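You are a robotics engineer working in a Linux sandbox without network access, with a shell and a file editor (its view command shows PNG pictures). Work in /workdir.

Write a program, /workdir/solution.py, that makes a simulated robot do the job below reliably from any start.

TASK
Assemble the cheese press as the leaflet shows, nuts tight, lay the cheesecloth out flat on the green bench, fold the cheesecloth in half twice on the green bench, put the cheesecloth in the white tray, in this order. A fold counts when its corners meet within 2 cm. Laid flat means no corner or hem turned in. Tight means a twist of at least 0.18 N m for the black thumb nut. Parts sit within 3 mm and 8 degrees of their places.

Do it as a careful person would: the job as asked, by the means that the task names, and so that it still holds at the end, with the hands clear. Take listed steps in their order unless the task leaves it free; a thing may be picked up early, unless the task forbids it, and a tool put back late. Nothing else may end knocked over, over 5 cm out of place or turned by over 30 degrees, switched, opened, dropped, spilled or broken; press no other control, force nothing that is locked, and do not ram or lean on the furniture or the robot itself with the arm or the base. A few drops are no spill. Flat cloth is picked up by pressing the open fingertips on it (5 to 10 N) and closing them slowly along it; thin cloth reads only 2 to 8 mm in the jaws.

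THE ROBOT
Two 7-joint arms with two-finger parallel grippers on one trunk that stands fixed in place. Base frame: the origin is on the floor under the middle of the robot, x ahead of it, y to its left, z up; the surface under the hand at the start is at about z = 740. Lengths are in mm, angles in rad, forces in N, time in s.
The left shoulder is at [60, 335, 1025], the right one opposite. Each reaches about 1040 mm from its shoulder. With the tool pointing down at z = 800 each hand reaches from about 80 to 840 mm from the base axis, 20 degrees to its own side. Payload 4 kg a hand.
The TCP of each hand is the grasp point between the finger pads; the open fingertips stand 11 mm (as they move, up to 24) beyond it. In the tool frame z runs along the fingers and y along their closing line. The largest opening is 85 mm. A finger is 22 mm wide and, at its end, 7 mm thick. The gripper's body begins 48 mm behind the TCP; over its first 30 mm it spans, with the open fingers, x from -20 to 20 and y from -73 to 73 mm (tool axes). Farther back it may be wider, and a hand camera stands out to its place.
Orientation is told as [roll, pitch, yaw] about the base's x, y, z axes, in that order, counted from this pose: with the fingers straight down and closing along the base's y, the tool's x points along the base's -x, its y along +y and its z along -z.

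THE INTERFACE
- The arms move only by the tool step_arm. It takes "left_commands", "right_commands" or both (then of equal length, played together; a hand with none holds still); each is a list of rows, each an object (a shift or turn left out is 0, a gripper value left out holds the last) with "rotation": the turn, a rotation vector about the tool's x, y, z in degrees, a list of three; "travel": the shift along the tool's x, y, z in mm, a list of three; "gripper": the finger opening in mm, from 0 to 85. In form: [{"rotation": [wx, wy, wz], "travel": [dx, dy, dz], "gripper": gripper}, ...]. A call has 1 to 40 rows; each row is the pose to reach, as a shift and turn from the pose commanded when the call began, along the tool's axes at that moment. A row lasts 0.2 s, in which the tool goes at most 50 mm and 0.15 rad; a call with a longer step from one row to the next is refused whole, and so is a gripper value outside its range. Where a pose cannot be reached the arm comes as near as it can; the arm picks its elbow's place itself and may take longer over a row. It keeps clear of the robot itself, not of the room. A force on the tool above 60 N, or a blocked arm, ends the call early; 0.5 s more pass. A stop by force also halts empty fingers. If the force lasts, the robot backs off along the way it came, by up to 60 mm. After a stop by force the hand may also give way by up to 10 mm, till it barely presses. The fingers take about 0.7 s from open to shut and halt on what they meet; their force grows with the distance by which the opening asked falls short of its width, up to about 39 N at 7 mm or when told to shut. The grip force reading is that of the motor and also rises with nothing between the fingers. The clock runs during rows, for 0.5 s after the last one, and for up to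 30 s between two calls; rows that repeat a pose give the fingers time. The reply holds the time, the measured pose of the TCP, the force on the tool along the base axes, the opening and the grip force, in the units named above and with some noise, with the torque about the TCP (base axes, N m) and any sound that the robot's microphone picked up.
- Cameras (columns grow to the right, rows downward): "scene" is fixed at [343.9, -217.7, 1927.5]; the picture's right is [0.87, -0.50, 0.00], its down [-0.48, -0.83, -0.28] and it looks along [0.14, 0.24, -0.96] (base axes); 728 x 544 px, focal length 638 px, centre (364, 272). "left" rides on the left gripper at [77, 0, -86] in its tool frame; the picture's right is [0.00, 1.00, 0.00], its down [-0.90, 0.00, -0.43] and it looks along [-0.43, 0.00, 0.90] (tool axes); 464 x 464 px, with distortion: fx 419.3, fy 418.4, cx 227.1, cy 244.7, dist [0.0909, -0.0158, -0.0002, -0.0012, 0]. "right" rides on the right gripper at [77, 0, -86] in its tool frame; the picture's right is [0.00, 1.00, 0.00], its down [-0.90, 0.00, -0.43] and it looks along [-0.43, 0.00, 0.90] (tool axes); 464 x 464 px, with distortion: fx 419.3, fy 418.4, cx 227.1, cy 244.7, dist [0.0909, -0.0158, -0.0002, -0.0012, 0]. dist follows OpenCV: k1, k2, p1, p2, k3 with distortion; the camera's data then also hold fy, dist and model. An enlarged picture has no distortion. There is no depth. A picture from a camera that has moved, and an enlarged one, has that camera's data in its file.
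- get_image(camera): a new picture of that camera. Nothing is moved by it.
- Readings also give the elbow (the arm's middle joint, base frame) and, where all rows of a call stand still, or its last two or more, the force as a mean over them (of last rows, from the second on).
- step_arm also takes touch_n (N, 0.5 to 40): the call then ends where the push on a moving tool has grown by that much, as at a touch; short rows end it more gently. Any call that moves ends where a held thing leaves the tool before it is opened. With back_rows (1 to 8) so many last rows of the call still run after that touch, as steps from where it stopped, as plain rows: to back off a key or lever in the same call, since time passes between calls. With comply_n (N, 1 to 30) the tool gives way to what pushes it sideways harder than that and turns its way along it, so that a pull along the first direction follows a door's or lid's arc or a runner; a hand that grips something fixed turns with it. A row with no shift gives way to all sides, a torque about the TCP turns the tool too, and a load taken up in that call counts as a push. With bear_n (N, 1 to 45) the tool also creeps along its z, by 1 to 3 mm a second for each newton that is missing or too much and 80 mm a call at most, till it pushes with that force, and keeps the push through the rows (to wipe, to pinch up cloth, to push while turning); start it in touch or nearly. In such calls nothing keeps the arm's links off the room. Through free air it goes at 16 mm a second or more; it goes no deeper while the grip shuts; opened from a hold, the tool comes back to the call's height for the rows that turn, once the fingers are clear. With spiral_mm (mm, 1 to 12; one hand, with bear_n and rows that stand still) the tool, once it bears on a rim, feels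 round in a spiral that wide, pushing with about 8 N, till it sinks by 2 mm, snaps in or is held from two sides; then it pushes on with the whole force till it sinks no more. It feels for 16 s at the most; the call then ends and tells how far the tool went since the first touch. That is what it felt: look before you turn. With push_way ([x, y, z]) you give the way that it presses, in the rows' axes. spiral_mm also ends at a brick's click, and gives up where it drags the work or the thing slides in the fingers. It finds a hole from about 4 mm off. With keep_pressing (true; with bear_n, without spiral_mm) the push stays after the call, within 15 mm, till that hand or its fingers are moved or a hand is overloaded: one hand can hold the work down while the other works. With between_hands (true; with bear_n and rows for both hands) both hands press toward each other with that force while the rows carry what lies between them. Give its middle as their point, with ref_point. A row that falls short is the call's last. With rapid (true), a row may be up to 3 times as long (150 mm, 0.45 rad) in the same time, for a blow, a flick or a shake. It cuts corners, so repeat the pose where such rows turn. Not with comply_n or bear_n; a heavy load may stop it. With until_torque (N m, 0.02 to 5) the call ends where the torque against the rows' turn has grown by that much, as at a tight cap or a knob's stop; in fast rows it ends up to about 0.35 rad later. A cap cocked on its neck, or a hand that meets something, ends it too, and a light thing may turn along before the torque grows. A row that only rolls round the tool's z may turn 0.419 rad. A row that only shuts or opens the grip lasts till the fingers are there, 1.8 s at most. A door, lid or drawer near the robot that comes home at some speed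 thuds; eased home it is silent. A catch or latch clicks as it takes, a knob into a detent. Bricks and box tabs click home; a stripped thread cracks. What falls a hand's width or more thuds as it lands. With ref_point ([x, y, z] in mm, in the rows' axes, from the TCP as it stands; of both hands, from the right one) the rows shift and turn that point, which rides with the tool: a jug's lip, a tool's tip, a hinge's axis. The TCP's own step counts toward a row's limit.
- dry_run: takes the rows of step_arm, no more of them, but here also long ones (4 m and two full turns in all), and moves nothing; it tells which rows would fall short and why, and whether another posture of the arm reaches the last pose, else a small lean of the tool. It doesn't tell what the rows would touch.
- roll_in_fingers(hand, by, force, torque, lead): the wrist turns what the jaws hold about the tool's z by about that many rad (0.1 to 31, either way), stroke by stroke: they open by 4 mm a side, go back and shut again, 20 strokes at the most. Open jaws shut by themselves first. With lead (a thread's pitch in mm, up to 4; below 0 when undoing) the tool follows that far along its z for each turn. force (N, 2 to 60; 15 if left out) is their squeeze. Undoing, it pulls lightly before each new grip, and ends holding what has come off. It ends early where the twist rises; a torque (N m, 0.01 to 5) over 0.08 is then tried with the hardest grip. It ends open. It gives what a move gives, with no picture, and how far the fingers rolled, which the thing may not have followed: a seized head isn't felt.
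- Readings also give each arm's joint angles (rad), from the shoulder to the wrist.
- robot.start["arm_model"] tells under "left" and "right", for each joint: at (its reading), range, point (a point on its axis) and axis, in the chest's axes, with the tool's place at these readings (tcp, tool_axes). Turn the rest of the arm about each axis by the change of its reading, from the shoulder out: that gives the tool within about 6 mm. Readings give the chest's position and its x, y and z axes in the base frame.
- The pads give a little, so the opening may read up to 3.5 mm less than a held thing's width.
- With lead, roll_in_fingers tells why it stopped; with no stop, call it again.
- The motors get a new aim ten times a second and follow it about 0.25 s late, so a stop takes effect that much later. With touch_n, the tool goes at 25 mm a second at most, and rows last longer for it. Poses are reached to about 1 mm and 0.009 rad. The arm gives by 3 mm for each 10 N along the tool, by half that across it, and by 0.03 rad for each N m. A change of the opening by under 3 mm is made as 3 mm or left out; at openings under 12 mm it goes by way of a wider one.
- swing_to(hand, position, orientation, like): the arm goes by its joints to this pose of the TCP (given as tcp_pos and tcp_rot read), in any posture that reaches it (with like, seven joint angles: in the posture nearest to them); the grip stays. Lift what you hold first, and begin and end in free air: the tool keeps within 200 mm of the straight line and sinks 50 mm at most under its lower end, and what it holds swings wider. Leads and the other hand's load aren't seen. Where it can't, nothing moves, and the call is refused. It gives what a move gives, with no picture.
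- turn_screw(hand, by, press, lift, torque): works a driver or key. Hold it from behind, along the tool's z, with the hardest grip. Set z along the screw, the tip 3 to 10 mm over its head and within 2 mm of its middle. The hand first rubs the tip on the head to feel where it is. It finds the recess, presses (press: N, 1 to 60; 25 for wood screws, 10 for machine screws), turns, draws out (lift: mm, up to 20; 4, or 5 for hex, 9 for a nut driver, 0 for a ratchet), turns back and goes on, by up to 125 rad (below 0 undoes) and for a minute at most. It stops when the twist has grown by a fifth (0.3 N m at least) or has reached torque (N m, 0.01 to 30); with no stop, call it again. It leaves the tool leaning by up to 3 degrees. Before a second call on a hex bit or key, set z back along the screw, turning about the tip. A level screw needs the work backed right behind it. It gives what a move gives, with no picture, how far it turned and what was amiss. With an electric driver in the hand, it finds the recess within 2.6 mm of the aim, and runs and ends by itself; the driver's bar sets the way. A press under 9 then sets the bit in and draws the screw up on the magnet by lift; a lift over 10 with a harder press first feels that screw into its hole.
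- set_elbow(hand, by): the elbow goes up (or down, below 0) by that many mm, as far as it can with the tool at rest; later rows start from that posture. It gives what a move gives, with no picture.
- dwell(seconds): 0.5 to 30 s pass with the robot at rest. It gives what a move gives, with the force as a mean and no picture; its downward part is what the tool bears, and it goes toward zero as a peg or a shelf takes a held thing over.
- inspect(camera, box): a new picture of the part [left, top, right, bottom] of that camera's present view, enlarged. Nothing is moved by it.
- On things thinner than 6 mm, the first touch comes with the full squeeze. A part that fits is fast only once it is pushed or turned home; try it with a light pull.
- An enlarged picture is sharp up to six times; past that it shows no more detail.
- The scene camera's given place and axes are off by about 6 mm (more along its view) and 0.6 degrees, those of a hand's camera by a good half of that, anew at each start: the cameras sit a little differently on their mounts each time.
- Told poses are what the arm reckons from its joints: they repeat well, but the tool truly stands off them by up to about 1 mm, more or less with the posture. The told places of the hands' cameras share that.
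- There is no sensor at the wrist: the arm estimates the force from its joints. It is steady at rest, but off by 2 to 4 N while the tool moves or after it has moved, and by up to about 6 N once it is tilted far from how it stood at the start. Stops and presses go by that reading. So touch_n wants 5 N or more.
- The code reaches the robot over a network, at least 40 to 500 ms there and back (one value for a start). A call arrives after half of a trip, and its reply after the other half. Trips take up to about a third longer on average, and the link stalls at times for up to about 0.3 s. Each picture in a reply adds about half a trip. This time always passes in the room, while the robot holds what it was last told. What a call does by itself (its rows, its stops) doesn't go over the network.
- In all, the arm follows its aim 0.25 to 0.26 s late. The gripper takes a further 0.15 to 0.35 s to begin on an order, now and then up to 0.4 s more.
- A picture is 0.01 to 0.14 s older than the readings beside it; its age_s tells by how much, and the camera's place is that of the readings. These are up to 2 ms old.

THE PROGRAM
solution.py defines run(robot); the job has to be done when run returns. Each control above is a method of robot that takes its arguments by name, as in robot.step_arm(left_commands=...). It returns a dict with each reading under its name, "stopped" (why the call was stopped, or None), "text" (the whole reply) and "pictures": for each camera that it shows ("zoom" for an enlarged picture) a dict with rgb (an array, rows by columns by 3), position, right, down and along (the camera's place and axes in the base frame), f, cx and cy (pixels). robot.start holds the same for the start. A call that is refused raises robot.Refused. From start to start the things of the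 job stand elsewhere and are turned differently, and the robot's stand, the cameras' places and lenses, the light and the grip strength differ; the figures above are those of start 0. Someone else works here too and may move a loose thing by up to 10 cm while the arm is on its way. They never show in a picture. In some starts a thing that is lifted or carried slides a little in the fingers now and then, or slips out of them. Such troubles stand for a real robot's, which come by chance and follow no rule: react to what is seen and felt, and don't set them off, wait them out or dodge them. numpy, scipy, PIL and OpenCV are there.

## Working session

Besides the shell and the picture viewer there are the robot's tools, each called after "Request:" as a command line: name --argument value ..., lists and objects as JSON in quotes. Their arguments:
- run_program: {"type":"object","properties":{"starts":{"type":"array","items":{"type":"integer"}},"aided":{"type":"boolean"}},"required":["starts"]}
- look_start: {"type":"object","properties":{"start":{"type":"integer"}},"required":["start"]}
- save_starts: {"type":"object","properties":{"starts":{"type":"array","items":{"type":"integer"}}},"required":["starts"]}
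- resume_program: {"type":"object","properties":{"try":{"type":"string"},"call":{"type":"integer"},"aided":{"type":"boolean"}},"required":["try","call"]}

Start 0 reads:
time_s: 0.0
left_tcp_pos: [424.6, 175.6, 1071.4]
left_tcp_rot: [0.0, 0.0, -0.002]
left_ft_force: [0.0, 0.0, 0.0]
left_ft_torque: [0.0, 0.0, 0.0]
left_finger_gap: 85.3
left_grasp_force: 0.1
left_joint angles: [0.031, 0.241, -0.473, 1.529, 0.112, 1.398, 2.632]
left_elbow: [158.0, 332.9, 1434.1]
right_tcp_pos: [444.4, -118.0, 1076.0]
right_tcp_rot: [0.0, 0.0, 0.0]
right_ft_force: [0.0, 0.0, 0.0]
right_ft_torque: [0.0, 0.0, 0.0]
right_finger_gap: 85.3
right_grasp_force: 0.1
right_joint angles: [0.148, 0.354, -0.52, 1.379, 0.175, 1.456, 2.48]
right_elbow: [202.0, -315.1, 1421.0]
chest position: [-0.3, 0.0, 1024.8]
chest axes: [[1.0, 0.0, 0.0], [0.0, 1.0, 0.0], [0.0, 0.0, 1.0]]
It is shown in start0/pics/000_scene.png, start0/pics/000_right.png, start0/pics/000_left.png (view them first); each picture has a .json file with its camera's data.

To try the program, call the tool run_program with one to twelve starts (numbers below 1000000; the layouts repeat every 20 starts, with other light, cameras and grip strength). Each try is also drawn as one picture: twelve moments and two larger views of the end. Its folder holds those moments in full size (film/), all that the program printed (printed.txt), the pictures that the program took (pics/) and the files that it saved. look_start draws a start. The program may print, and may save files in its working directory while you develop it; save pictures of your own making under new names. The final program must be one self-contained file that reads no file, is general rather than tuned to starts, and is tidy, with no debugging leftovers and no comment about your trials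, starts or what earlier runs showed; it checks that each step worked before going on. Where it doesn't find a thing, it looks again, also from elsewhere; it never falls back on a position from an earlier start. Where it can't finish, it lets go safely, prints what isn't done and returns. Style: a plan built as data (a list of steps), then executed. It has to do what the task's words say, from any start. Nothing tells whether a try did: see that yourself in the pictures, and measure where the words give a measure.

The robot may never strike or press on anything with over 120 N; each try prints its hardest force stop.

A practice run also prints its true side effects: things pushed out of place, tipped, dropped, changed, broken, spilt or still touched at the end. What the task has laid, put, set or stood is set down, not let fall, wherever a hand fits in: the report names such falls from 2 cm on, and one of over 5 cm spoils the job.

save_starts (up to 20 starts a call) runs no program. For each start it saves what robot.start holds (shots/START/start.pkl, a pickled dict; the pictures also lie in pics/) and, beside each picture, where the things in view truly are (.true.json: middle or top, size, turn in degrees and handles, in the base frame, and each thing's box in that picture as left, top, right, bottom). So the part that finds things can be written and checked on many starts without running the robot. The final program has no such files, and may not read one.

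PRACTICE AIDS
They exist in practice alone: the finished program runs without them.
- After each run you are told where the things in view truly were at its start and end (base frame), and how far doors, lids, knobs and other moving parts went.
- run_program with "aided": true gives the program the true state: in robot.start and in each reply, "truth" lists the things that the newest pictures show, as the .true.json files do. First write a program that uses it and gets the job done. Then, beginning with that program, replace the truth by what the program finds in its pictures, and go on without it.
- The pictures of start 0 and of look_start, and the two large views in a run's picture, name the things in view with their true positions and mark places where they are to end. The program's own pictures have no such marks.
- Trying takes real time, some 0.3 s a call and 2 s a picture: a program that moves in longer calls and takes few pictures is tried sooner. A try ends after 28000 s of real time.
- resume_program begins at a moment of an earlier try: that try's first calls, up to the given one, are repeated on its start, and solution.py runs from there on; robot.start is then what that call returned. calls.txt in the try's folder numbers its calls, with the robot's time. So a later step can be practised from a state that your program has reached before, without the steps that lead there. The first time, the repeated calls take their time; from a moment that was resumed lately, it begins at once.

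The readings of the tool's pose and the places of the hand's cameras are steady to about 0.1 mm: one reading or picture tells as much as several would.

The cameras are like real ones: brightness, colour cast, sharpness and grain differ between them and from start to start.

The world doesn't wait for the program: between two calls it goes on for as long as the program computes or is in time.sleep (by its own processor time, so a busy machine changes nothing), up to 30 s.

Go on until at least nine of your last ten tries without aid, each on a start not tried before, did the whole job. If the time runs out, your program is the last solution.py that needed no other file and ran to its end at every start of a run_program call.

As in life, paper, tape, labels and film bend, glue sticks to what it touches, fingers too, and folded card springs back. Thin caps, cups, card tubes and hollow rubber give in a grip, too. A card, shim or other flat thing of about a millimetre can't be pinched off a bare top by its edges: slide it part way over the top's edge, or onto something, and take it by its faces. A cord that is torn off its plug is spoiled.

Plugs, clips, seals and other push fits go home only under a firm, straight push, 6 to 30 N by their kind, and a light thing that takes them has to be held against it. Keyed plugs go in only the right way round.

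```bash
cd /workdir; ls -laR . | head -50; cat start0/pics/*.json; nproc; free -g; python3 -c "import numpy, scipy, cv2, PIL; print(numpy.__version__, scipy.__version__, cv2.__version__, PIL.__version__)"; python3 --version
```

```text
.:
total 16
drwxr-xr-x  4 agent agent 4096 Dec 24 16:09 .
drwxr-xr-x 22 root  root  4096 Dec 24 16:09 ..
drwxr-xr-x  2 agent agent 4096 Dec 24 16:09 pics
drwxr-xr-x  3 agent agent 4096 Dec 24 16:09 start0

./pics:
total 8
drwxr-xr-x 2 agent agent 4096 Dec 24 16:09 .
drwxr-xr-x 4 agent agent 4096 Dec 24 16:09 ..

./start0:
total 12
drwxr-xr-x 3 agent agent 4096 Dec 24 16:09 .
drwxr-xr-x 4 agent agent 4096 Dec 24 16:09 ..
drwxr-xr-x 2 agent agent 4096 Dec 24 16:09 pics

./start0/pics:
total 1084
drwxr-xr-x 2 agent agent   4096 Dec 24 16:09 .
drwxr-xr-x 3 agent agent   4096 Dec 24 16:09 ..
-rw-r--r-- 1 agent agent    270 Jan  1  1970 000_left.json
-rw-r--r-- 1 agent agent 274365 Jan  1  1970 000_left.png
-rw-r--r-- 1 agent agent    271 Jan  1  1970 000_right.json
-rw-r--r-- 1 agent agent 236993 Jan  1  1970 000_right.png
-rw-r--r-- 1 agent agent    194 Jan  1  1970 000_scene.json
-rw-r--r-- 1 agent agent 576035 Jan  1  1970 000_scene.png
{"position": [346.4, 176.1, 1156.7], "right": [0.0029, 1.0, 0.0014], "down": [0.9025, -0.0032, 0.4305], "along": [0.4305, -0.0, -0.9026], "f": 419.3, "cx": 227.1, "cy": 244.7, "fy": 418.4, "dist": [0.0909, -0.0158, -0.0002, -0.0012, 0], "model": "radial", "age_s": 0.02}{"position": [367.9, -115.9, 1161.1], "right": [0.0012, 1.0, 0.0006], "down": [0.9029, -0.0013, 0.4297], "along": [0.4297, 0.0, -0.9029], "f": 419.3, "cx": 227.1, "cy": 244.7, "fy": 418.4, "dist": [0.0909, -0.0158, -0.0002, -0.0012, 0], "model": "radial", "age_s": 0.037}{"position": [343.9, -217.7, 1927.5], "right": [0.8676, -0.4973, 0.0], "down":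 [-0.4775, -0.833, -0.2796], "along": [0.139, 0.2426, -0.9601], "f": 638.3, "cx": 364.0, "cy": 272.0, "age_s": 0.03}2
               total        used        free      shared  buff/cache   available
Mem:               3           0           3           0           0           3
Swap:              0           0           0
2.3.5 1.16.1 4.12.0 12.3.0
Python 3.13.15
```

View /workdir/start0/pics/000_scene.png

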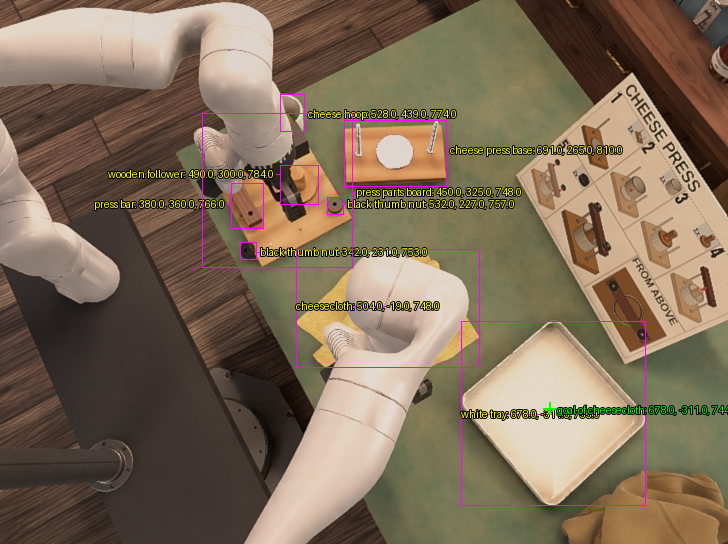

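View /workdir/start0/pics/000_right.png

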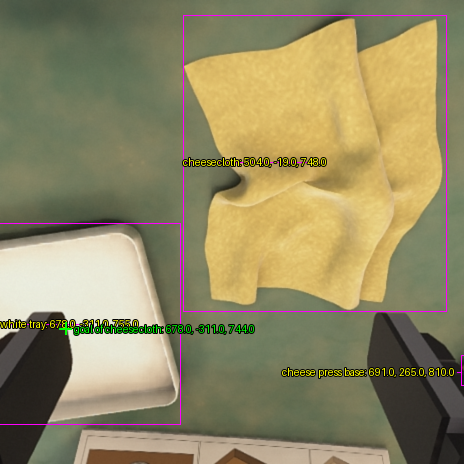

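View /workdir/start0/pics/000_left.png

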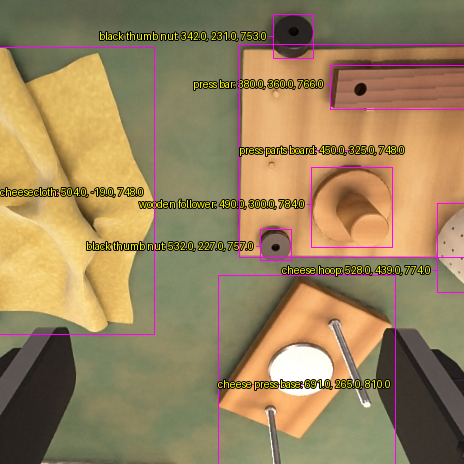

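Request:
save_starts --starts '[0,1,2,3,4,5,6,7,8,9,10,11,12,13,14,15,16,17,18,19]'

```text
shots/0: start.pkl, pics/000_scene.true.json, pics/000_right.true.json, pics/000_left.true.json
shots/1: start.pkl, pics/000_scene.true.json, pics/000_right.true.json, pics/000_left.true.json
shots/2: start.pkl, pics/000_scene.true.json, pics/000_right.true.json, pics/000_left.true.json
shots/3: start.pkl, pics/000_scene.true.json, pics/000_right.true.json, pics/000_left.true.json
shots/4: start.pkl, pics/000_scene.true.json, pics/000_right.true.json, pics/000_left.true.json
shots/5: start.pkl, pics/000_scene.true.json, pics/000_right.true.json, pics/000_left.true.json
shots/6: start.pkl, pics/000_scene.true.json, pics/000_right.true.json, pics/000_left.true.json
shots/7: start.pkl, pics/000_scene.true.json, pics/000_right.true.json, pics/000_left.true.json
shots/8: start.pkl, pics/000_scene.true.json, pics/000_right.true.json, pics/000_left.true.json
shots/9: start.pkl, pics/000_scene.true.json, pics/000_right.true.json, pics/000_left.true.json
shots/10: start.pkl, pics/000_scene.true.json, pics/000_right.true.json, pics/000_left.true.json
shots/11: start.pkl, pics/000_scene.true.json, pics/000_right.true.json, pics/000_left.true.json
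shots/12: start.pkl, pics/000_scene.true.json, pics/000_right.true.json, pics/000_left.true.json
shots/13: start.pkl, pics/000_scene.true.json, pics/000_right.true.json, pics/000_left.true.json
shots/14: start.pkl, pics/000_scene.true.json, pics/000_right.true.json, pics/000_left.true.json
shots/15: start.pkl, pics/000_scene.true.json, pics/000_right.true.json, pics/000_left.true.json
shots/16: start.pkl, pics/000_scene.true.json, pics/000_right.true.json, pics/000_left.true.json
shots/17: start.pkl, pics/000_scene.true.json, pics/000_right.true.json, pics/000_left.true.json
shots/18: start.pkl, pics/000_scene.true.json, pics/000_right.true.json, pics/000_left.true.json
shots/19: start.pkl, pics/000_scene.true.json, pics/000_right.true.json, pics/000_left.true.json
```

```bash
cd /workdir; ls shots/0 shots/0/pics; cat shots/0/pics/000_scene.true.json; echo; python3 -c "
import pickle
s=pickle.load(open('shots/0/start.pkl','rb'))
for k,v in s.items():
    if k=='pictures':
        for c,p in v.items(): print(c,{a:(b.shape if hasattr(b,'shape') and b.ndim>1 else b) for a,b in p.items()})
    else: print(k,':',v)
"
```

```text
shots/0:
pics
start.pkl

shots/0/pics:
000_left.json
000_left.png
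000_left.true.json
000_right.json
000_right.png
000_right.true.json
000_scene.json
000_scene.png
000_scene.true.json
{"time_s": 0.0, "things": [{"name": "cheese press base", "centre": [691.0, 265.0, 810.0], "size": [200.0, 120.0, 140.0], "yaw": 153.0, "tilt": 0, "foot_top_z": [740.0, 880.0], "box": [344, 120, 446, 186]}, {"name": "cheese hoop", "centre": [528.0, 439.0, 774.0], "size": [86.0, 86.0, 52.0], "yaw": -159.0, "tilt": 11, "foot_top_z": [737.0, 810.0], "box": [280, 94, 304, 131]}, {"name": "wooden follower", "centre": [490.0, 300.0, 784.0], "size": [76.0, 76.0, 70.0], "yaw": -90.0, "tilt": 0, "foot_top_z": [749.0, 819.0], "box": [280, 165, 318, 204]}, {"name": "press bar", "centre": [380.0, 360.0, 766.0], "size": [184.0, 30.0, 18.0], "yaw": -90.0, "tilt": 0, "foot_top_z": [757.0, 775.0], "box": [231, 183, 263, 228]}, {"name": "black thumb nut", "centre": [342.0, 231.0, 753.0], "size": [32.0, 32.0, 16.0], "yaw": 102.0, "tilt": 39, "foot_top_z": [734.0, 772.0], "box": [240, 242, 256, 259]}, {"name": "black thumb nut", "centre": [532.0, 227.0, 757.0], "size": [32.0, 32.0, 16.0], "yaw": 11.0, "tilt": 0, "foot_top_z": [749.0, 765.0], "box": [327, 197, 343, 214]}, {"name": "cheesecloth", "centre": [504.0, -19.0, 748.0], "corners": [[355.0, 63.0, 741.0], [389.0, -156.0, 742.0], [641.0, -134.0, 741.0], [645.0, 66.0, 741.0]], "top_z": 792.0, "own_corners": [[641.0, -134.0, 741.0], [645.0, 66.0, 741.0], [355.0, 63.0, 741.0], [389.0, -156.0, 742.0]], "lies_open": 0.61, "box": [296, 249, 479, 367]}, {"name": "green bench", "top": [713.0, -120.0, 740.0], "size": [1220.0, 790.0], "yaw": -90.0}, {"name": "cloth tray", "top": [678.0, -311.0, 744.0], "size": [234.0, 234.0], "yaw": -81.0}, {"name": "press parts board", "centre": [450.0, 325.0, 748.0], "size": [270.0, 200.0, 17.0],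 "yaw": -90.0, "tilt": 0, "foot_top_z": [740.0, 757.0], "box": [202, 113, 352, 267]}, {"name": "white tray", "centre": [678.0, -311.0, 755.0], "size": [240.0, 240.0, 30.0], "yaw": -81.0, "tilt": 0, "foot_top_z": [740.0, 770.0], "box": [461, 321, 645, 505]}]}
stopped : None
text : time_s: 0.0
left_tcp_pos: [424.6, 175.6, 1071.4]
left_tcp_rot: [0.0, 0.0, -0.002]
left_ft_force: [0.0, 0.0, 0.0]
left_ft_torque: [0.0, 0.0, 0.0]
left_finger_gap: 85.3
left_grasp_force: 0.1
left_joint angles: [0.031, 0.241, -0.473, 1.529, 0.112, 1.398, 2.632]
left_elbow: [158.0, 332.9, 1434.1]
right_tcp_pos: [444.4, -118.0, 1076.0]
right_tcp_rot: [0.0, 0.0, 0.0]
right_ft_force: [0.0, 0.0, 0.0]
right_ft_torque: [0.0, 0.0, 0.0]
right_finger_gap: 85.3
right_grasp_force: 0.1
right_joint angles: [0.148, 0.354, -0.52, 1.379, 0.175, 1.456, 2.48]
right_elbow: [202.0, -315.1, 1421.0]
chest position: [-0.3, 0.0, 1024.8]
chest axes: [[1.0, 0.0, 0.0], [0.0, 1.0, 0.0], [0.0, 0.0, 1.0]]
time_s : 0.0
left_tcp_pos : [424.6, 175.6, 1071.4]
left_tcp_rot : [0.0, 0.0, -0.002]
left_ft_force : [0.0, 0.0, 0.0]
left_ft_torque : [0.0, 0.0, 0.0]
left_finger_gap : 85.3
left_grasp_force : 0.1
left_joint angles : [0.031, 0.241, -0.473, 1.529, 0.112, 1.398, 2.632]
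left_elbow : [158.0, 332.9, 1434.1]
right_tcp_pos : [444.4, -118.0, 1076.0]
right_tcp_rot : [0.0, 0.0, 0.0]
right_ft_force : [0.0, 0.0, 0.0]
right_ft_torque : [0.0, 0.0, 0.0]
right_finger_gap : 85.3
right_grasp_force : 0.1
right_joint angles : [0.148, 0.354, -0.52, 1.379, 0.175, 1.456, 2.48]
right_elbow : [202.0, -315.1, 1421.0]
chest position : [-0.3, 0.0, 1024.8]
chest axes : [[1.0, 0.0, 0.0], [0.0, 1.0, 0.0], [0.0, 0.0, 1.0]]
scene {'position': array([ 343.9, -217.7, 1927.5]), 'right': array([ 0.8676, -0.4973,  0.    ]), 'down': array([-0.4775, -0.833 , -0.2796]), 'along': array([ 0.139 ,  0.2426, -0.9601]), 'f': 638.3, 'cx': 364.0, 'cy': 272.0, 'age_s': 0.03, 'rgb': (544, 728, 3)}
right {'position': array([ 367.9, -115.9, 1161.1]), 'right': array([1.2e-03, 1.0e+00, 6.0e-04]), 'down': array([ 0.9029, -0.0013,  0.4297]), 'along': array([ 0.4297,  0.    , -0.9029]), 'f': 419.3, 'cx': 227.1, 'cy': 244.7, 'fy': 418.4, 'dist': array([ 0.0909, -0.0158, -0.0002, -0.0012,  0.    ]), 'model': 'radial', 'age_s': 0.037, 'rgb': (464, 464, 3)}
left {'position': array([ 346.4,  176.1, 1156.7]), 'right': array([0.0029, 1.    , 0.0014]), 'down': array([ 0.9025, -0.0032,  0.4305]), 'along': array([ 0.4305, -0.    , -0.9026]), 'f': 419.3, 'cx': 227.1, 'cy': 244.7, 'fy': 418.4, 'dist': array([ 0.0909, -0.0158, -0.0002, -0.0012,  0.    ]), 'model': 'radial', 'age_s': 0.02, 'rgb': (464, 464, 3)}
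arm_model : {'left': {'at': [0.03194, 0.24086, -0.47298, 1.52856, 0.11135, 1.39871, 2.63126], 'range': [[-3.05433, 3.05433], [-2.19911, 2.19911], [-3.05433, 3.05433], [0.03491, 2.53073], [-3.05433, 3.05433], [-2.04204, 2.04204], [-3.05433, 3.05433]], 'point': [[60.0, 330.0, -128.4], [60.2, 335.4, 0.0], [110.5, 340.1, 204.3], [157.7, 333.0, 409.3], [333.7, 226.7, 374.3], [424.6, 175.4, 356.2], [424.6, 175.4, 188.8]], 'axis': [[0.0, 0.0, -1.0], [0.0319, 0.9995, 0.0], [0.2383, -0.0076, 0.9712], [0.4706, 0.8756, -0.1086], [0.8588, -0.4828, -0.1711], [0.4902, 0.8716, 0.0008], [0.0006, 0.0006, -1.0]], 'slides': [False, False, False, False, False, False, False], 'tcp': [424.6, 175.5, 46.7], 'tool_axes': [[-1.0, 0.0019, -0.0006], [0.0019, 1.0, 0.0006], [0.0006, 0.0006, -1.0]]}, 'right': {'at': [0.14888, 0.35395, -0.51976, 1.37794, 0.17418, 1.45526, 2.47976], 'range': [[-3.05433, 3.05433], [-2.19911, 2.19911], [-3.05433, 3.05433], [0.03491, 2.53073], [-3.05433, 3.05433], [-2.04204, 2.04204], [-3.05433, 3.05433]], 'point': [[60.0, -330.0, -128.4], [60.8, -335.3, 0.0], [133.9, -330.8, 197.3], [202.2, -315.0, 395.8], [361.8, -182.7, 372.8], [444.7, -117.9, 360.6], [444.5, -117.7, 193.1]], 'axis': [[0.0, 0.0, 1.0], [-0.1484, 0.9889, 0.0], [-0.3428, -0.0514, -0.938], [-0.5895, 0.7892, 0.1722], [-0.7835, -0.6105, 0.1155], [-0.6146, 0.7888, 0.0], [0.0001, 0.0001, 1.0]], 'slides': [False, False, False, False, False, False, False], 'tcp': [444.5, -117.8, 51.1], 'tool_axes': [[-1.0, 0.0, 0.0001], [0.0, 1.0, -0.0001], [-0.0001, -0.0001, -1.0]]}}
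```

```bash
cd /workdir; mkdir -p v; python3 -c "
import pickle, numpy as np
from PIL import Image
for g in range(5):
    ims=[pickle.load(open(f'shots/{i}/start.pkl','rb'))['pictures']['scene']['rgb'] for i in range(4*g,4*g+4)]
    Image.fromarray(np.vstack([np.hstack(ims[:2]),np.hstack(ims[2:])])).save(f'v/scenes{g}.png')
"
```

```text
(no output)
```

View /workdir/v/scenes0.png

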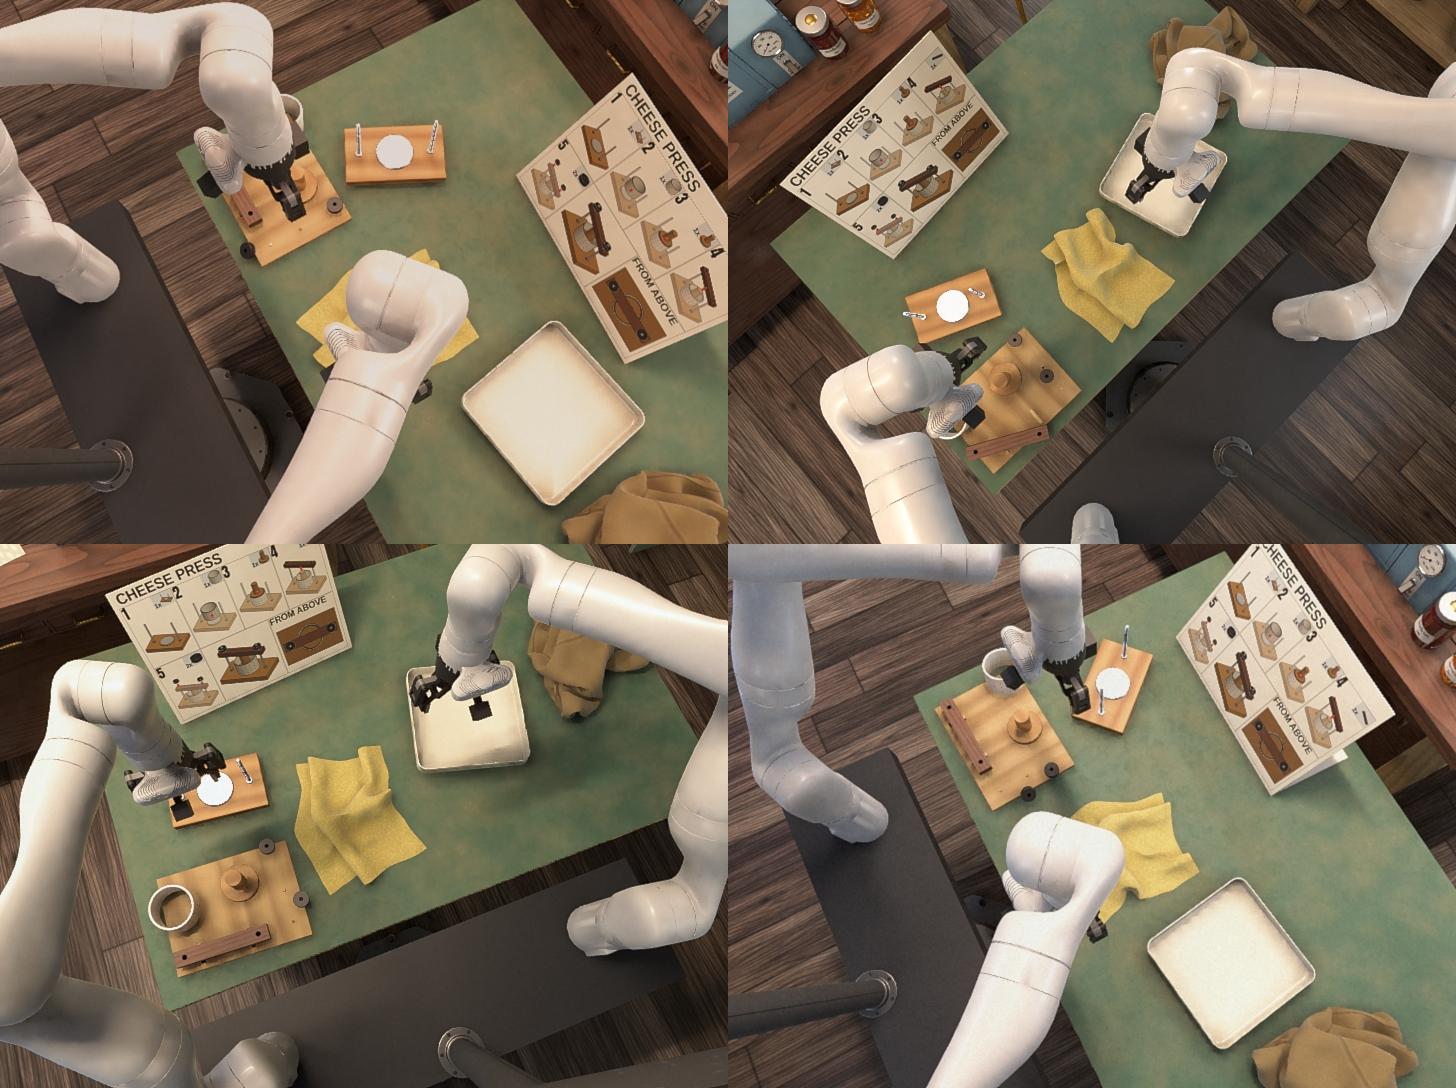

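View /workdir/v/scenes1.png

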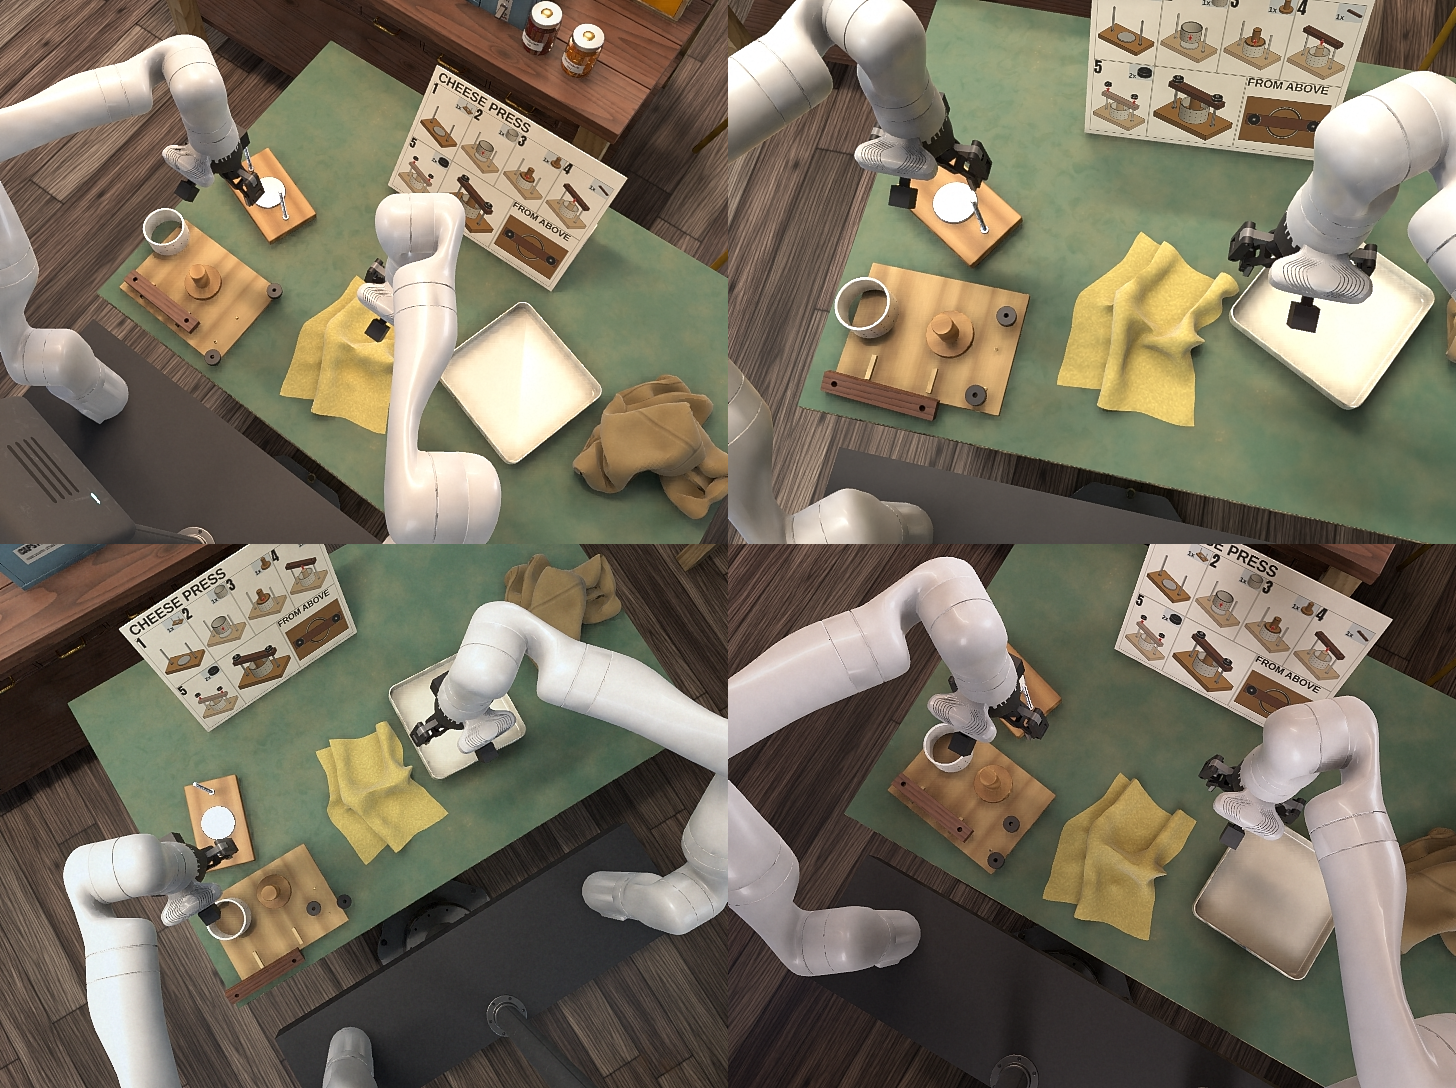

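```bash
cd /workdir; python3 -c "
import json,pickle
for i in range(20):
    T={}
    for c in ['scene','left','right']:
        for t in json.load(open(f'shots/{i}/pics/000_{c}.true.json'))['things']:
            T[(t['name'],tuple(t.get('centre',t.get('top'))))]=t
    s=pickle.load(open(f'shots/{i}/start.pkl','rb'))
    print('==',i,s['pictures']['scene']['position'],s['left_tcp_pos'],s['right_tcp_pos'])
    o=[]
    for (n,c),t in T.items():
        if n=='cloth tray': continue
        n=n.replace('cheese press ','').replace('black thumb ','').replace('wooden ','').replace('press ','').replace('cheese ','')
        c=','.join(str(int(x)) for x in c)
        if n=='cheesecloth': o.append(f'cloth {c} top{t[\"top_z\"]:.0f} open{t[\"lies_open\"]}')
        else: o.append(f'{n} {c} y{t[\"yaw\"]:.0f}'+(f' T{t[\"tilt\"]}' if t.get('tilt') else ''))
    print(' | '.join(o))
"
```

```text
== 0 [ 343.9 -217.7 1927.5] [424.6, 175.6, 1071.4] [444.4, -118.0, 1076.0]
base 691,265,810 y153 | hoop 528,439,774 y-159 T11 | follower 490,300,784 y-90 | bar 380,360,766 y-90 | nut 342,231,753 y102 T39 | nut 532,227,757 y11 | cloth 504,-19,748 top792 open0.61 | green bench 713,-120,740 y-90 | parts board 450,325,748 y-90 | white tray 678,-311,755 y-81
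== 1 [ 352.2   65.5 1889.6] [478.7, 256.9, 1042.7] [486.7, -242.2, 1019.3]
base 638,226,810 y-113 | hoop 452,393,775 y-155 | follower 431,252,784 y-91 | bar 323,341,765 y-119 T5 | nut 369,179,757 y23 | nut 480,176,757 y-160 | cloth 454,-79,750 top787 open0.56 | green bench 663,-170,740 y-90 | white tray 523,-358,755 y-74 | parts board 392,278,748 y-91
== 2 [ 140.6  134.  1863.5] [526.4, 285.9, 993.9] [513.1, -179.0, 1003.7]
base 597,275,810 y-96 | hoop 385,418,775 y34 | follower 393,289,784 y-93 | bar 286,355,766 y-93 | nut 317,185,757 y146 | nut 443,214,757 y1 | cloth 451,38,749 top783 open0.57 | green bench 613,-120,740 y-90 | white tray 566,-282,755 y-106 | parts board 354,316,748 y-93 | leaflet 893,107,873 y-83
== 3 [ 357.  -143.1 1883.8] [517.5, 278.0, 1021.4] [373.2, -48.2, 1070.3]
base 660,356,810 y41 | hoop 461,489,774 y-166 T11 | follower 446,358,784 y-77 | bar 324,395,766 y-87 | nut 386,221,753 y114 T43 | nut 453,243,757 y-112 | cloth 492,28,748 top786 open0.59 | green bench 663,-70,740 y-90 | parts board 396,364,748 y-87 | white tray 585,-265,755 y-82
== 4 [  96.8 -283.6 2192.7] [465.6, 280.1, 1058.4] [448.2, -104.2, 1094.9]
base 595,347,810 y71 | hoop 392,456,775 y-137 | follower 355,326,784 y59 | bar 272,364,766 y-92 | nut 427,194,757 y-164 | nut 244,205,757 y128 | cloth 427,-9,749 top784 open0.58 | green bench 613,-120,740 y-90 | parts board 341,327,748 y-92 | white tray 564,-308,755 y-107
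== 5 [ 145.6   45.2 1854. ] [524.8, 343.8, 1003.6] [446.8, -108.5, 1082.7]
base 585,391,810 y58 | hoop 377,476,775 y-125 | follower 366,340,784 y-63 | bar 250,420,755 y87 T21 | nut 412,258,757 y-5 | nut 280,273,758 y130 T5 | cloth 446,37,751 top792 open0.57 | green bench 613,-70,740 y-90 | parts board 359,368,748 y-90 | white tray 532,-245,755 y-118
== 6 [ 383.3   93.5 1889.2] [528.8, 337.5, 1010.7] [521.5, -150.8, 1030.8]
base 635,329,810 y163 | hoop 440,410,775 y-90 | follower 440,300,784 y-90 | bar 292,409,755 y90 T27 | nut 341,179,750 y-99 T16 | nut 363,243,757 y-157 | cloth 522,-5,749 top787 open0.57 | green bench 663,-120,740 y-90 | parts board 400,325,748 y-90 | white tray 576,-262,755 y-93
== 7 [ 275.8   19.8 1884.4] [467.1, 276.6, 1039.3] [535.0, -92.4, 1017.8]
base 595,396,810 y-108 | hoop 421,423,775 y-99 | follower 403,315,784 y-99 | bar 304,392,766 y-99 | nut 275,232,757 y-114 | nut 350,242,757 y-99 | cloth 403,36,749 top787 open0.57 | green bench 613,-70,740 y-90 | parts board 368,346,748 y-99 | white tray 479,-266,755 y-94 | leaflet 868,34,873 y-91
== 8 [ 489.6    4.1 1909.6] [465.1, 281.7, 1063.6] [441.2, -129.0, 1059.1]
base 740,286,810 y-23 | hoop 543,405,775 y86 | follower 540,263,784 y-92 | bar 467,310,762 y-91 T16 | nut 409,295,757 y-133 | nut 411,220,757 y-156 | cloth 646,-12,748 top785 open0.58 | green bench 763,-170,740 y-90 | parts board 501,289,748 y-92 | white tray 673,-318,755 y-78
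== 9 [ 402.5 -211.1 1887.9] [484.6, 245.8, 1025.3] [439.2, -135.9, 1093.2]
base 694,291,810 y-84 | hoop 481,450,775 y-41 | follower 569,319,781 y-85 T11 | bar 380,360,766 y-90 | nut 396,196,757 y-101 | nut 497,249,757 y-93 | cloth 608,-14,750 top793 open0.59 | green bench 713,-120,740 y-90 | parts board 450,325,748 y-90 | white tray 625,-311,755 y-99
== 10 [  89.4   -3.6 1821. ] [465.5, 281.2, 1072.1] [446.1, -111.8, 1053.8]
base 603,394,810 y67 | hoop 363,394,775 y-168 | follower 428,286,784 y93 | bar 281,398,766 y-88 | nut 263,229,757 y-47 | nut 355,260,757 y-88 | cloth 499,72,749 top788 open0.57 | green bench 613,-70,740 y-90 | white tray 453,-253,755 y-83 | parts board 352,365,748 y-88
== 11 [ 261.9   55.1 1822.1] [466.4, 279.4, 1030.0] [529.1, -123.1, 1002.5]
base 668,334,810 y-9 | hoop 447,406,775 y-90 | follower 448,296,784 y-90 | bar 320,295,766 y81 T5 | nut 493,191,757 y45 | nut 408,215,757 y-90 | cloth 467,3,749 top785 open0.58 | green bench 663,-120,740 y-90 | parts board 408,320,748 y-90 | white tray 538,-322,755 y-98
== 12 [ 258.4   71.6 1810.3] [500.0, 214.2, 1032.0] [473.9, -266.1, 1022.1]
base 630,204,810 y-85 | hoop 436,295,775 y-86 | follower 408,177,784 y0 | bar 303,100,756 y94 T36 | nut 488,80,757 y83 | nut 500,184,757 y-114 | cloth 525,-115,750 top786 open0.56 | green bench 663,-220,740 y-90 | parts board 402,207,748 y-86 | white tray 598,-360,755 y-71
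== 13 [ 311.3 -209.9 1927.8] [477.4, 259.7, 1038.5] [516.8, -168.0, 1023.0]
base 640,304,810 y-148 | hoop 421,391,775 y24 | follower 395,248,784 y89 | bar 312,312,766 y-88 | nut 290,170,757 y18 | nut 415,147,757 y173 | cloth 509,-70,751 top802 open0.59 | green bench 663,-170,740 y-90 | parts board 383,280,748 y-88 | white tray 595,-349,755 y-102
== 14 [  52.8 -296.9 2178.2] [458.6, 292.3, 1026.5] [429.5, -163.0, 1075.4]
base 592,342,810 y-40 | hoop 401,391,775 y178 | follower 389,296,784 y-90 | bar 279,356,766 y-90 | nut 256,187,757 y-122 | nut 349,216,757 y-90 | cloth 412,29,749 top787 open0.57 | green bench 613,-120,740 y-90 | parts board 349,321,748 y-90 | white tray 527,-323,755 y-87
== 15 [ 266.2 -103.6 1850.4] [509.6, 288.6, 989.6] [454.0, -73.6, 1058.4]
base 602,333,810 y13 | hoop 368,473,775 y126 | follower 390,350,784 y-90 | bar 280,410,766 y-90 | nut 455,239,753 y79 T38 | nut 401,242,757 y103 | cloth 404,48,749 top786 open0.58 | green bench 613,-70,740 y-90 | parts board 350,375,748 y-90 | white tray 527,-281,755 y-94
== 16 [ 111.6 -121.7 1816.1] [512.8, 327.5, 1016.1] [511.2, -185.1, 1013.5]
base 620,285,810 y-95 | hoop 362,386,775 y-10 | follower 378,273,784 y-89 | bar 267,331,766 y-89 | nut 274,191,757 y-89 | nut 386,178,757 y67 | cloth 482,20,748 top788 open0.59 | green bench 613,-120,740 y-90 | white tray 455,-320,755 y-83 | parts board 338,298,748 y-89
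== 17 [ 325.7 -323.7 1845.7] [489.2, 237.4, 1030.5] [491.2, -234.4, 1068.7]
base 593,345,810 y-162 | hoop 369,381,775 y-160 | follower 383,236,784 y-88 | bar 271,292,766 y-88 | nut 288,128,757 y13 | nut 376,154,757 y-3 | cloth 472,1,750 top803 open0.59 | green bench 613,-170,740 y-90 | parts board 342,259,748 y-88 | white tray 472,-388,755 y-89
== 18 [ 173.2  -92.9 1845.3] [487.1, 314.6, 1085.6] [436.9, -142.8, 1048.6]
base 626,271,810 y-68 | hoop 423,442,775 y85 | follower 430,326,784 y25 | bar 314,368,766 y-87 | nut 294,229,757 y-166 | nut 478,220,757 y-41 | cloth 527,39,749 top791 open0.59 | green bench 663,-120,740 y-90 | white tray 518,-263,755 y-105 | parts board 386,336,748 y-87
== 19 [ 236.4  -53.  1865.1] [486.8, 241.7, 1020.7] [428.1, -169.8, 1061.1]
base 690,213,810 y25 | hoop 481,359,775 y-89 | follower 469,251,784 y112 | bar 372,307,766 y-89 | nut 353,156,757 y155 | nut 523,130,750 y-137 T16 | cloth 559,-65,751 top802 open0.57 | green bench 713,-170,740 y-90 | parts board 443,273,748 y-89 | white tray 576,-362,755 y-113
```

```bash
cd /workdir; cat > solution.py <<'EOF'
import numpy as np
from PIL import Image
def run(robot):
    for i,b in enumerate([[100,0,230,100],[200,0,330,100],[130,80,260,180],[220,50,360,150],[160,80,230,150],[130,280,330,440],[150,190,290,300],[270,180,450,360]]):
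        r=robot.inspect(camera='scene',box=b)
        Image.fromarray(r['pictures']['zoom']['rgb']).save(f'z{i}.png')
        print({k:(v.shape if k=='rgb' else v) for k,v in r['pictures']['zoom'].items()})
    print(r['text'])
    print(dir(robot))
EOF
```

```text
(no output)
```

Request:
run_program --starts '[2]' --aided true

```text
start 2: the program ran to its end; ended at 3 s after 8 calls; force stops 0; side effects: none; picture: runs/002_start2/film.png
truly, at the start (base frame, mm): cheese press base middle [597.0, 275.0, 810.0], turned -96.0 degrees; cheese hoop middle [385.0, 418.0, 775.0], turned 34.0 degrees; wooden follower middle [393.0, 289.0, 784.0], turned -93.0 degrees; press bar middle [286.0, 355.0, 766.0], turned -93.0 degrees; black thumb nut middle [317.0, 185.0, 757.0], turned 146.0 degrees; black thumb nut middle [443.0, 214.0, 757.0], turned 1.0 degrees; cheesecloth middle [451.0, 38.0, 749.0], its own corners [[574.0, -84.0, 741.0], [598.0, 100.0, 741.0], [307.0, 129.0, 741.0], [328.0, -90.0, 741.0]], 57% lying open; green bench top [613.0, -120.0, 740.0], turned -90.0 degrees; cloth tray top [566.0, -282.0, 744.0], turned -106.0 degrees; white tray middle [566.0, -282.0, 755.0], turned -106.0 degrees; press parts board middle [354.0, 316.0, 748.0], turned -93.0 degrees; cheese press leaflet middle [893.0, 107.0, 873.0], turned -83.0 degrees
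truly, at the end (base frame, mm): cheese press base middle [597.0, 275.0, 810.0], turned -96.0 degrees; cheese hoop middle [385.0, 418.0, 775.0], turned 34.0 degrees; wooden follower middle [393.0, 289.0, 784.0], turned -93.0 degrees; press bar middle [286.0, 355.0, 766.0], turned -93.0 degrees; black thumb nut middle [317.0, 185.0, 757.0], turned 146.0 degrees; black thumb nut middle [443.0, 214.0, 757.0], turned 1.0 degrees; cheesecloth middle [451.0, 38.0, 749.0], its own corners [[574.0, -84.0, 741.0], [598.0, 100.0, 741.0], [307.0, 129.0, 741.0], [328.0, -90.0, 741.0]], 57% lying open; green bench top [613.0, -120.0, 740.0], turned -90.0 degrees; cloth tray top [566.0, -282.0, 744.0], turned -106.0 degrees; white tray middle [566.0, -282.0, 755.0], turned -106.0 degrees; press parts board middle [354.0, 316.0, 748.0], turned -93.0 degrees; cheese press leaflet middle [893.0, 107.0, 873.0], turned -83.0 degrees
3651, -0.931 ,  0.    ]), 'down': array([-0.8932,  0.3503, -0.2818]), 'along': array([ 0.2623, -0.1029, -0.9595]), 'f': 3083.4, 'cx': 1446.6, 'cy': 1479.7, 'age_s': 0.075, 'rgb': (544, 728, 3)}
{'position': array([ 140.6,  134. , 1863.5]), 'right': array([-0.3651, -0.931 ,  0.    ]), 'down': array([-0.8932,  0.3503, -0.2818]), 'along': array([ 0.2623, -0.1029, -0.9595]), 'f': 3083.4, 'cx': 902.6, 'cy': 1479.7, 'age_s': 0.113, 'rgb': (544, 728, 3)}
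{'position': array([ 140.6,  134. , 1863.5]), 'right': array([-0.3651, -0.931 ,  0.    ]), 'down': array([-0.8932,  0.3503, -0.2818]), 'along': array([ 0.2623, -0.1029, -0.9595]), 'f': 3083.4, 'cx': 1283.4, 'cy': 1044.5, 'age_s': 0.085, 'rgb': (544, 728, 3)}
{'position': array([ 140.6,  134. , 1863.5]), 'right': array([-0.3651, -0.931 ,  0.    ]), 'down': array([-0.8932,  0.3503, -0.2818]), 'along': array([ 0.2623, -0.1029, -0.9595]), 'f': 2947.4, 'cx': 748.8, 'cy': 1166.4, 'age_s': 0.113, 'rgb': (544, 728, 3)}
{'position': array([ 140.6,  134. , 1863.5]), 'right': array([-0.3651, -0.931 ,  0.    ]), 'down': array([-0.8932,  0.3503, -0.2818]), 'along': array([ 0.2623, -0.1029, -0.9595]), 'f': 4404.9, 'cx': 1677.4, 'cy': 1492.1, 'age_s': 0.062, 'rgb': (544, 728, 3)}
{'position': array([ 140.6,  134. , 1863.5]), 'right': array([-0.3651, -0.931 ,  0.    ]), 'down': array([-0.8932,  0.3503, -0.2818]), 'along': array([ 0.2623, -0.1029, -0.9595]), 'f': 1927.2, 'cx': 819.6, 'cy': -27.2, 'age_s': 0.08, 'rgb': (544, 728, 3)}
{'position': array([ 140.6,  134. , 1863.5]), 'right': array([-0.3651, -0.931 ,  0.    ]), 'down': array([-0.8932,  0.3503, -0.2818]), 'along': array([ 0.2623, -0.1029, -0.9595]), 'f': 2803.1, 'cx': 1076.1, 'cy': 405.5, 'age_s': 0.109, 'rgb': (544, 728, 3)}
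{'position': array([ 140.6,  134. , 1863.5]), 'right': array([-0.3651, -0.931 ,  0.    ]), 'down': array([-0.8932,  0.3503, -0.2818]), 'along': array([ 0.2623, -0.1029, -0.9595]), 'f': 1713.0, 'cx': 376.1, 'cy': 278.0, 'age_s': 0.1, 'rgb': (544, 728, 3)}
3.02 times; it has an f, cx and cy of its own
['Refused', '__class__', '__delattr__', '__dict__', '__dir__', '__doc__', '__eq__', '__firstlineno__', '__format__', '__ge__', '__getattr__', '__getattribute__', '__getstate__', '__gt__', '__hash__', '__init__', '__init_subclass__', '__le__', '__lt__', '__module__', '__ne__', '__new__', '__reduce__', '__reduce_ex__', '__repr__', '__setattr__', '__sizeof__', '__static_attributes__', '__str__', '__subclasshook__', '__weakref__', '_answer', '_n', 'start']
```

```bash
cd /workdir; ls -R runs/002_start2; cat runs/002_start2/calls.txt; python3 -c "
import numpy as np
from PIL import Image
for g in range(2):
    ims=[np.array(Image.open(f'runs/002_start2/z{i}.png')) for i in range(4*g,4*g+4)]
    Image.fromarray(np.vstack([np.hstack(ims[:2]),np.hstack(ims[2:])])).save(f'v/z{g}.png')
"
```

```text
runs/002_start2:
calls.txt
film
film.png
pics
printed.txt
solution.py
z0.png
z1.png
z2.png
z3.png
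z4.png
z5.png
z6.png
z7.png

runs/002_start2/film:
00_0s.png
01_0s.png
02_0s.png
03_0s.png
04_0s.png
05_0s.png
06_3s.png
07_3s.png
08_3s.png
09_3s.png
10_3s.png
11_3s.png

runs/002_start2/pics:
000_left.json
000_left.png
000_right.json
000_right.png
000_scene.json
000_scene.png
001_zoom.json
001_zoom.png
002_zoom.json
002_zoom.png
003_zoom.json
003_zoom.png
004_zoom.json
004_zoom.png
005_zoom.json
005_zoom.png
006_zoom.json
006_zoom.png
007_zoom.json
007_zoom.png
008_zoom.json
008_zoom.png
1 0.1 s inspect
2 0.5 s inspect
3 1.0 s inspect
4 1.4 s inspect
5 1.7 s inspect
6 2.2 s inspect
7 2.6 s inspect
8 3.0 s inspect
```

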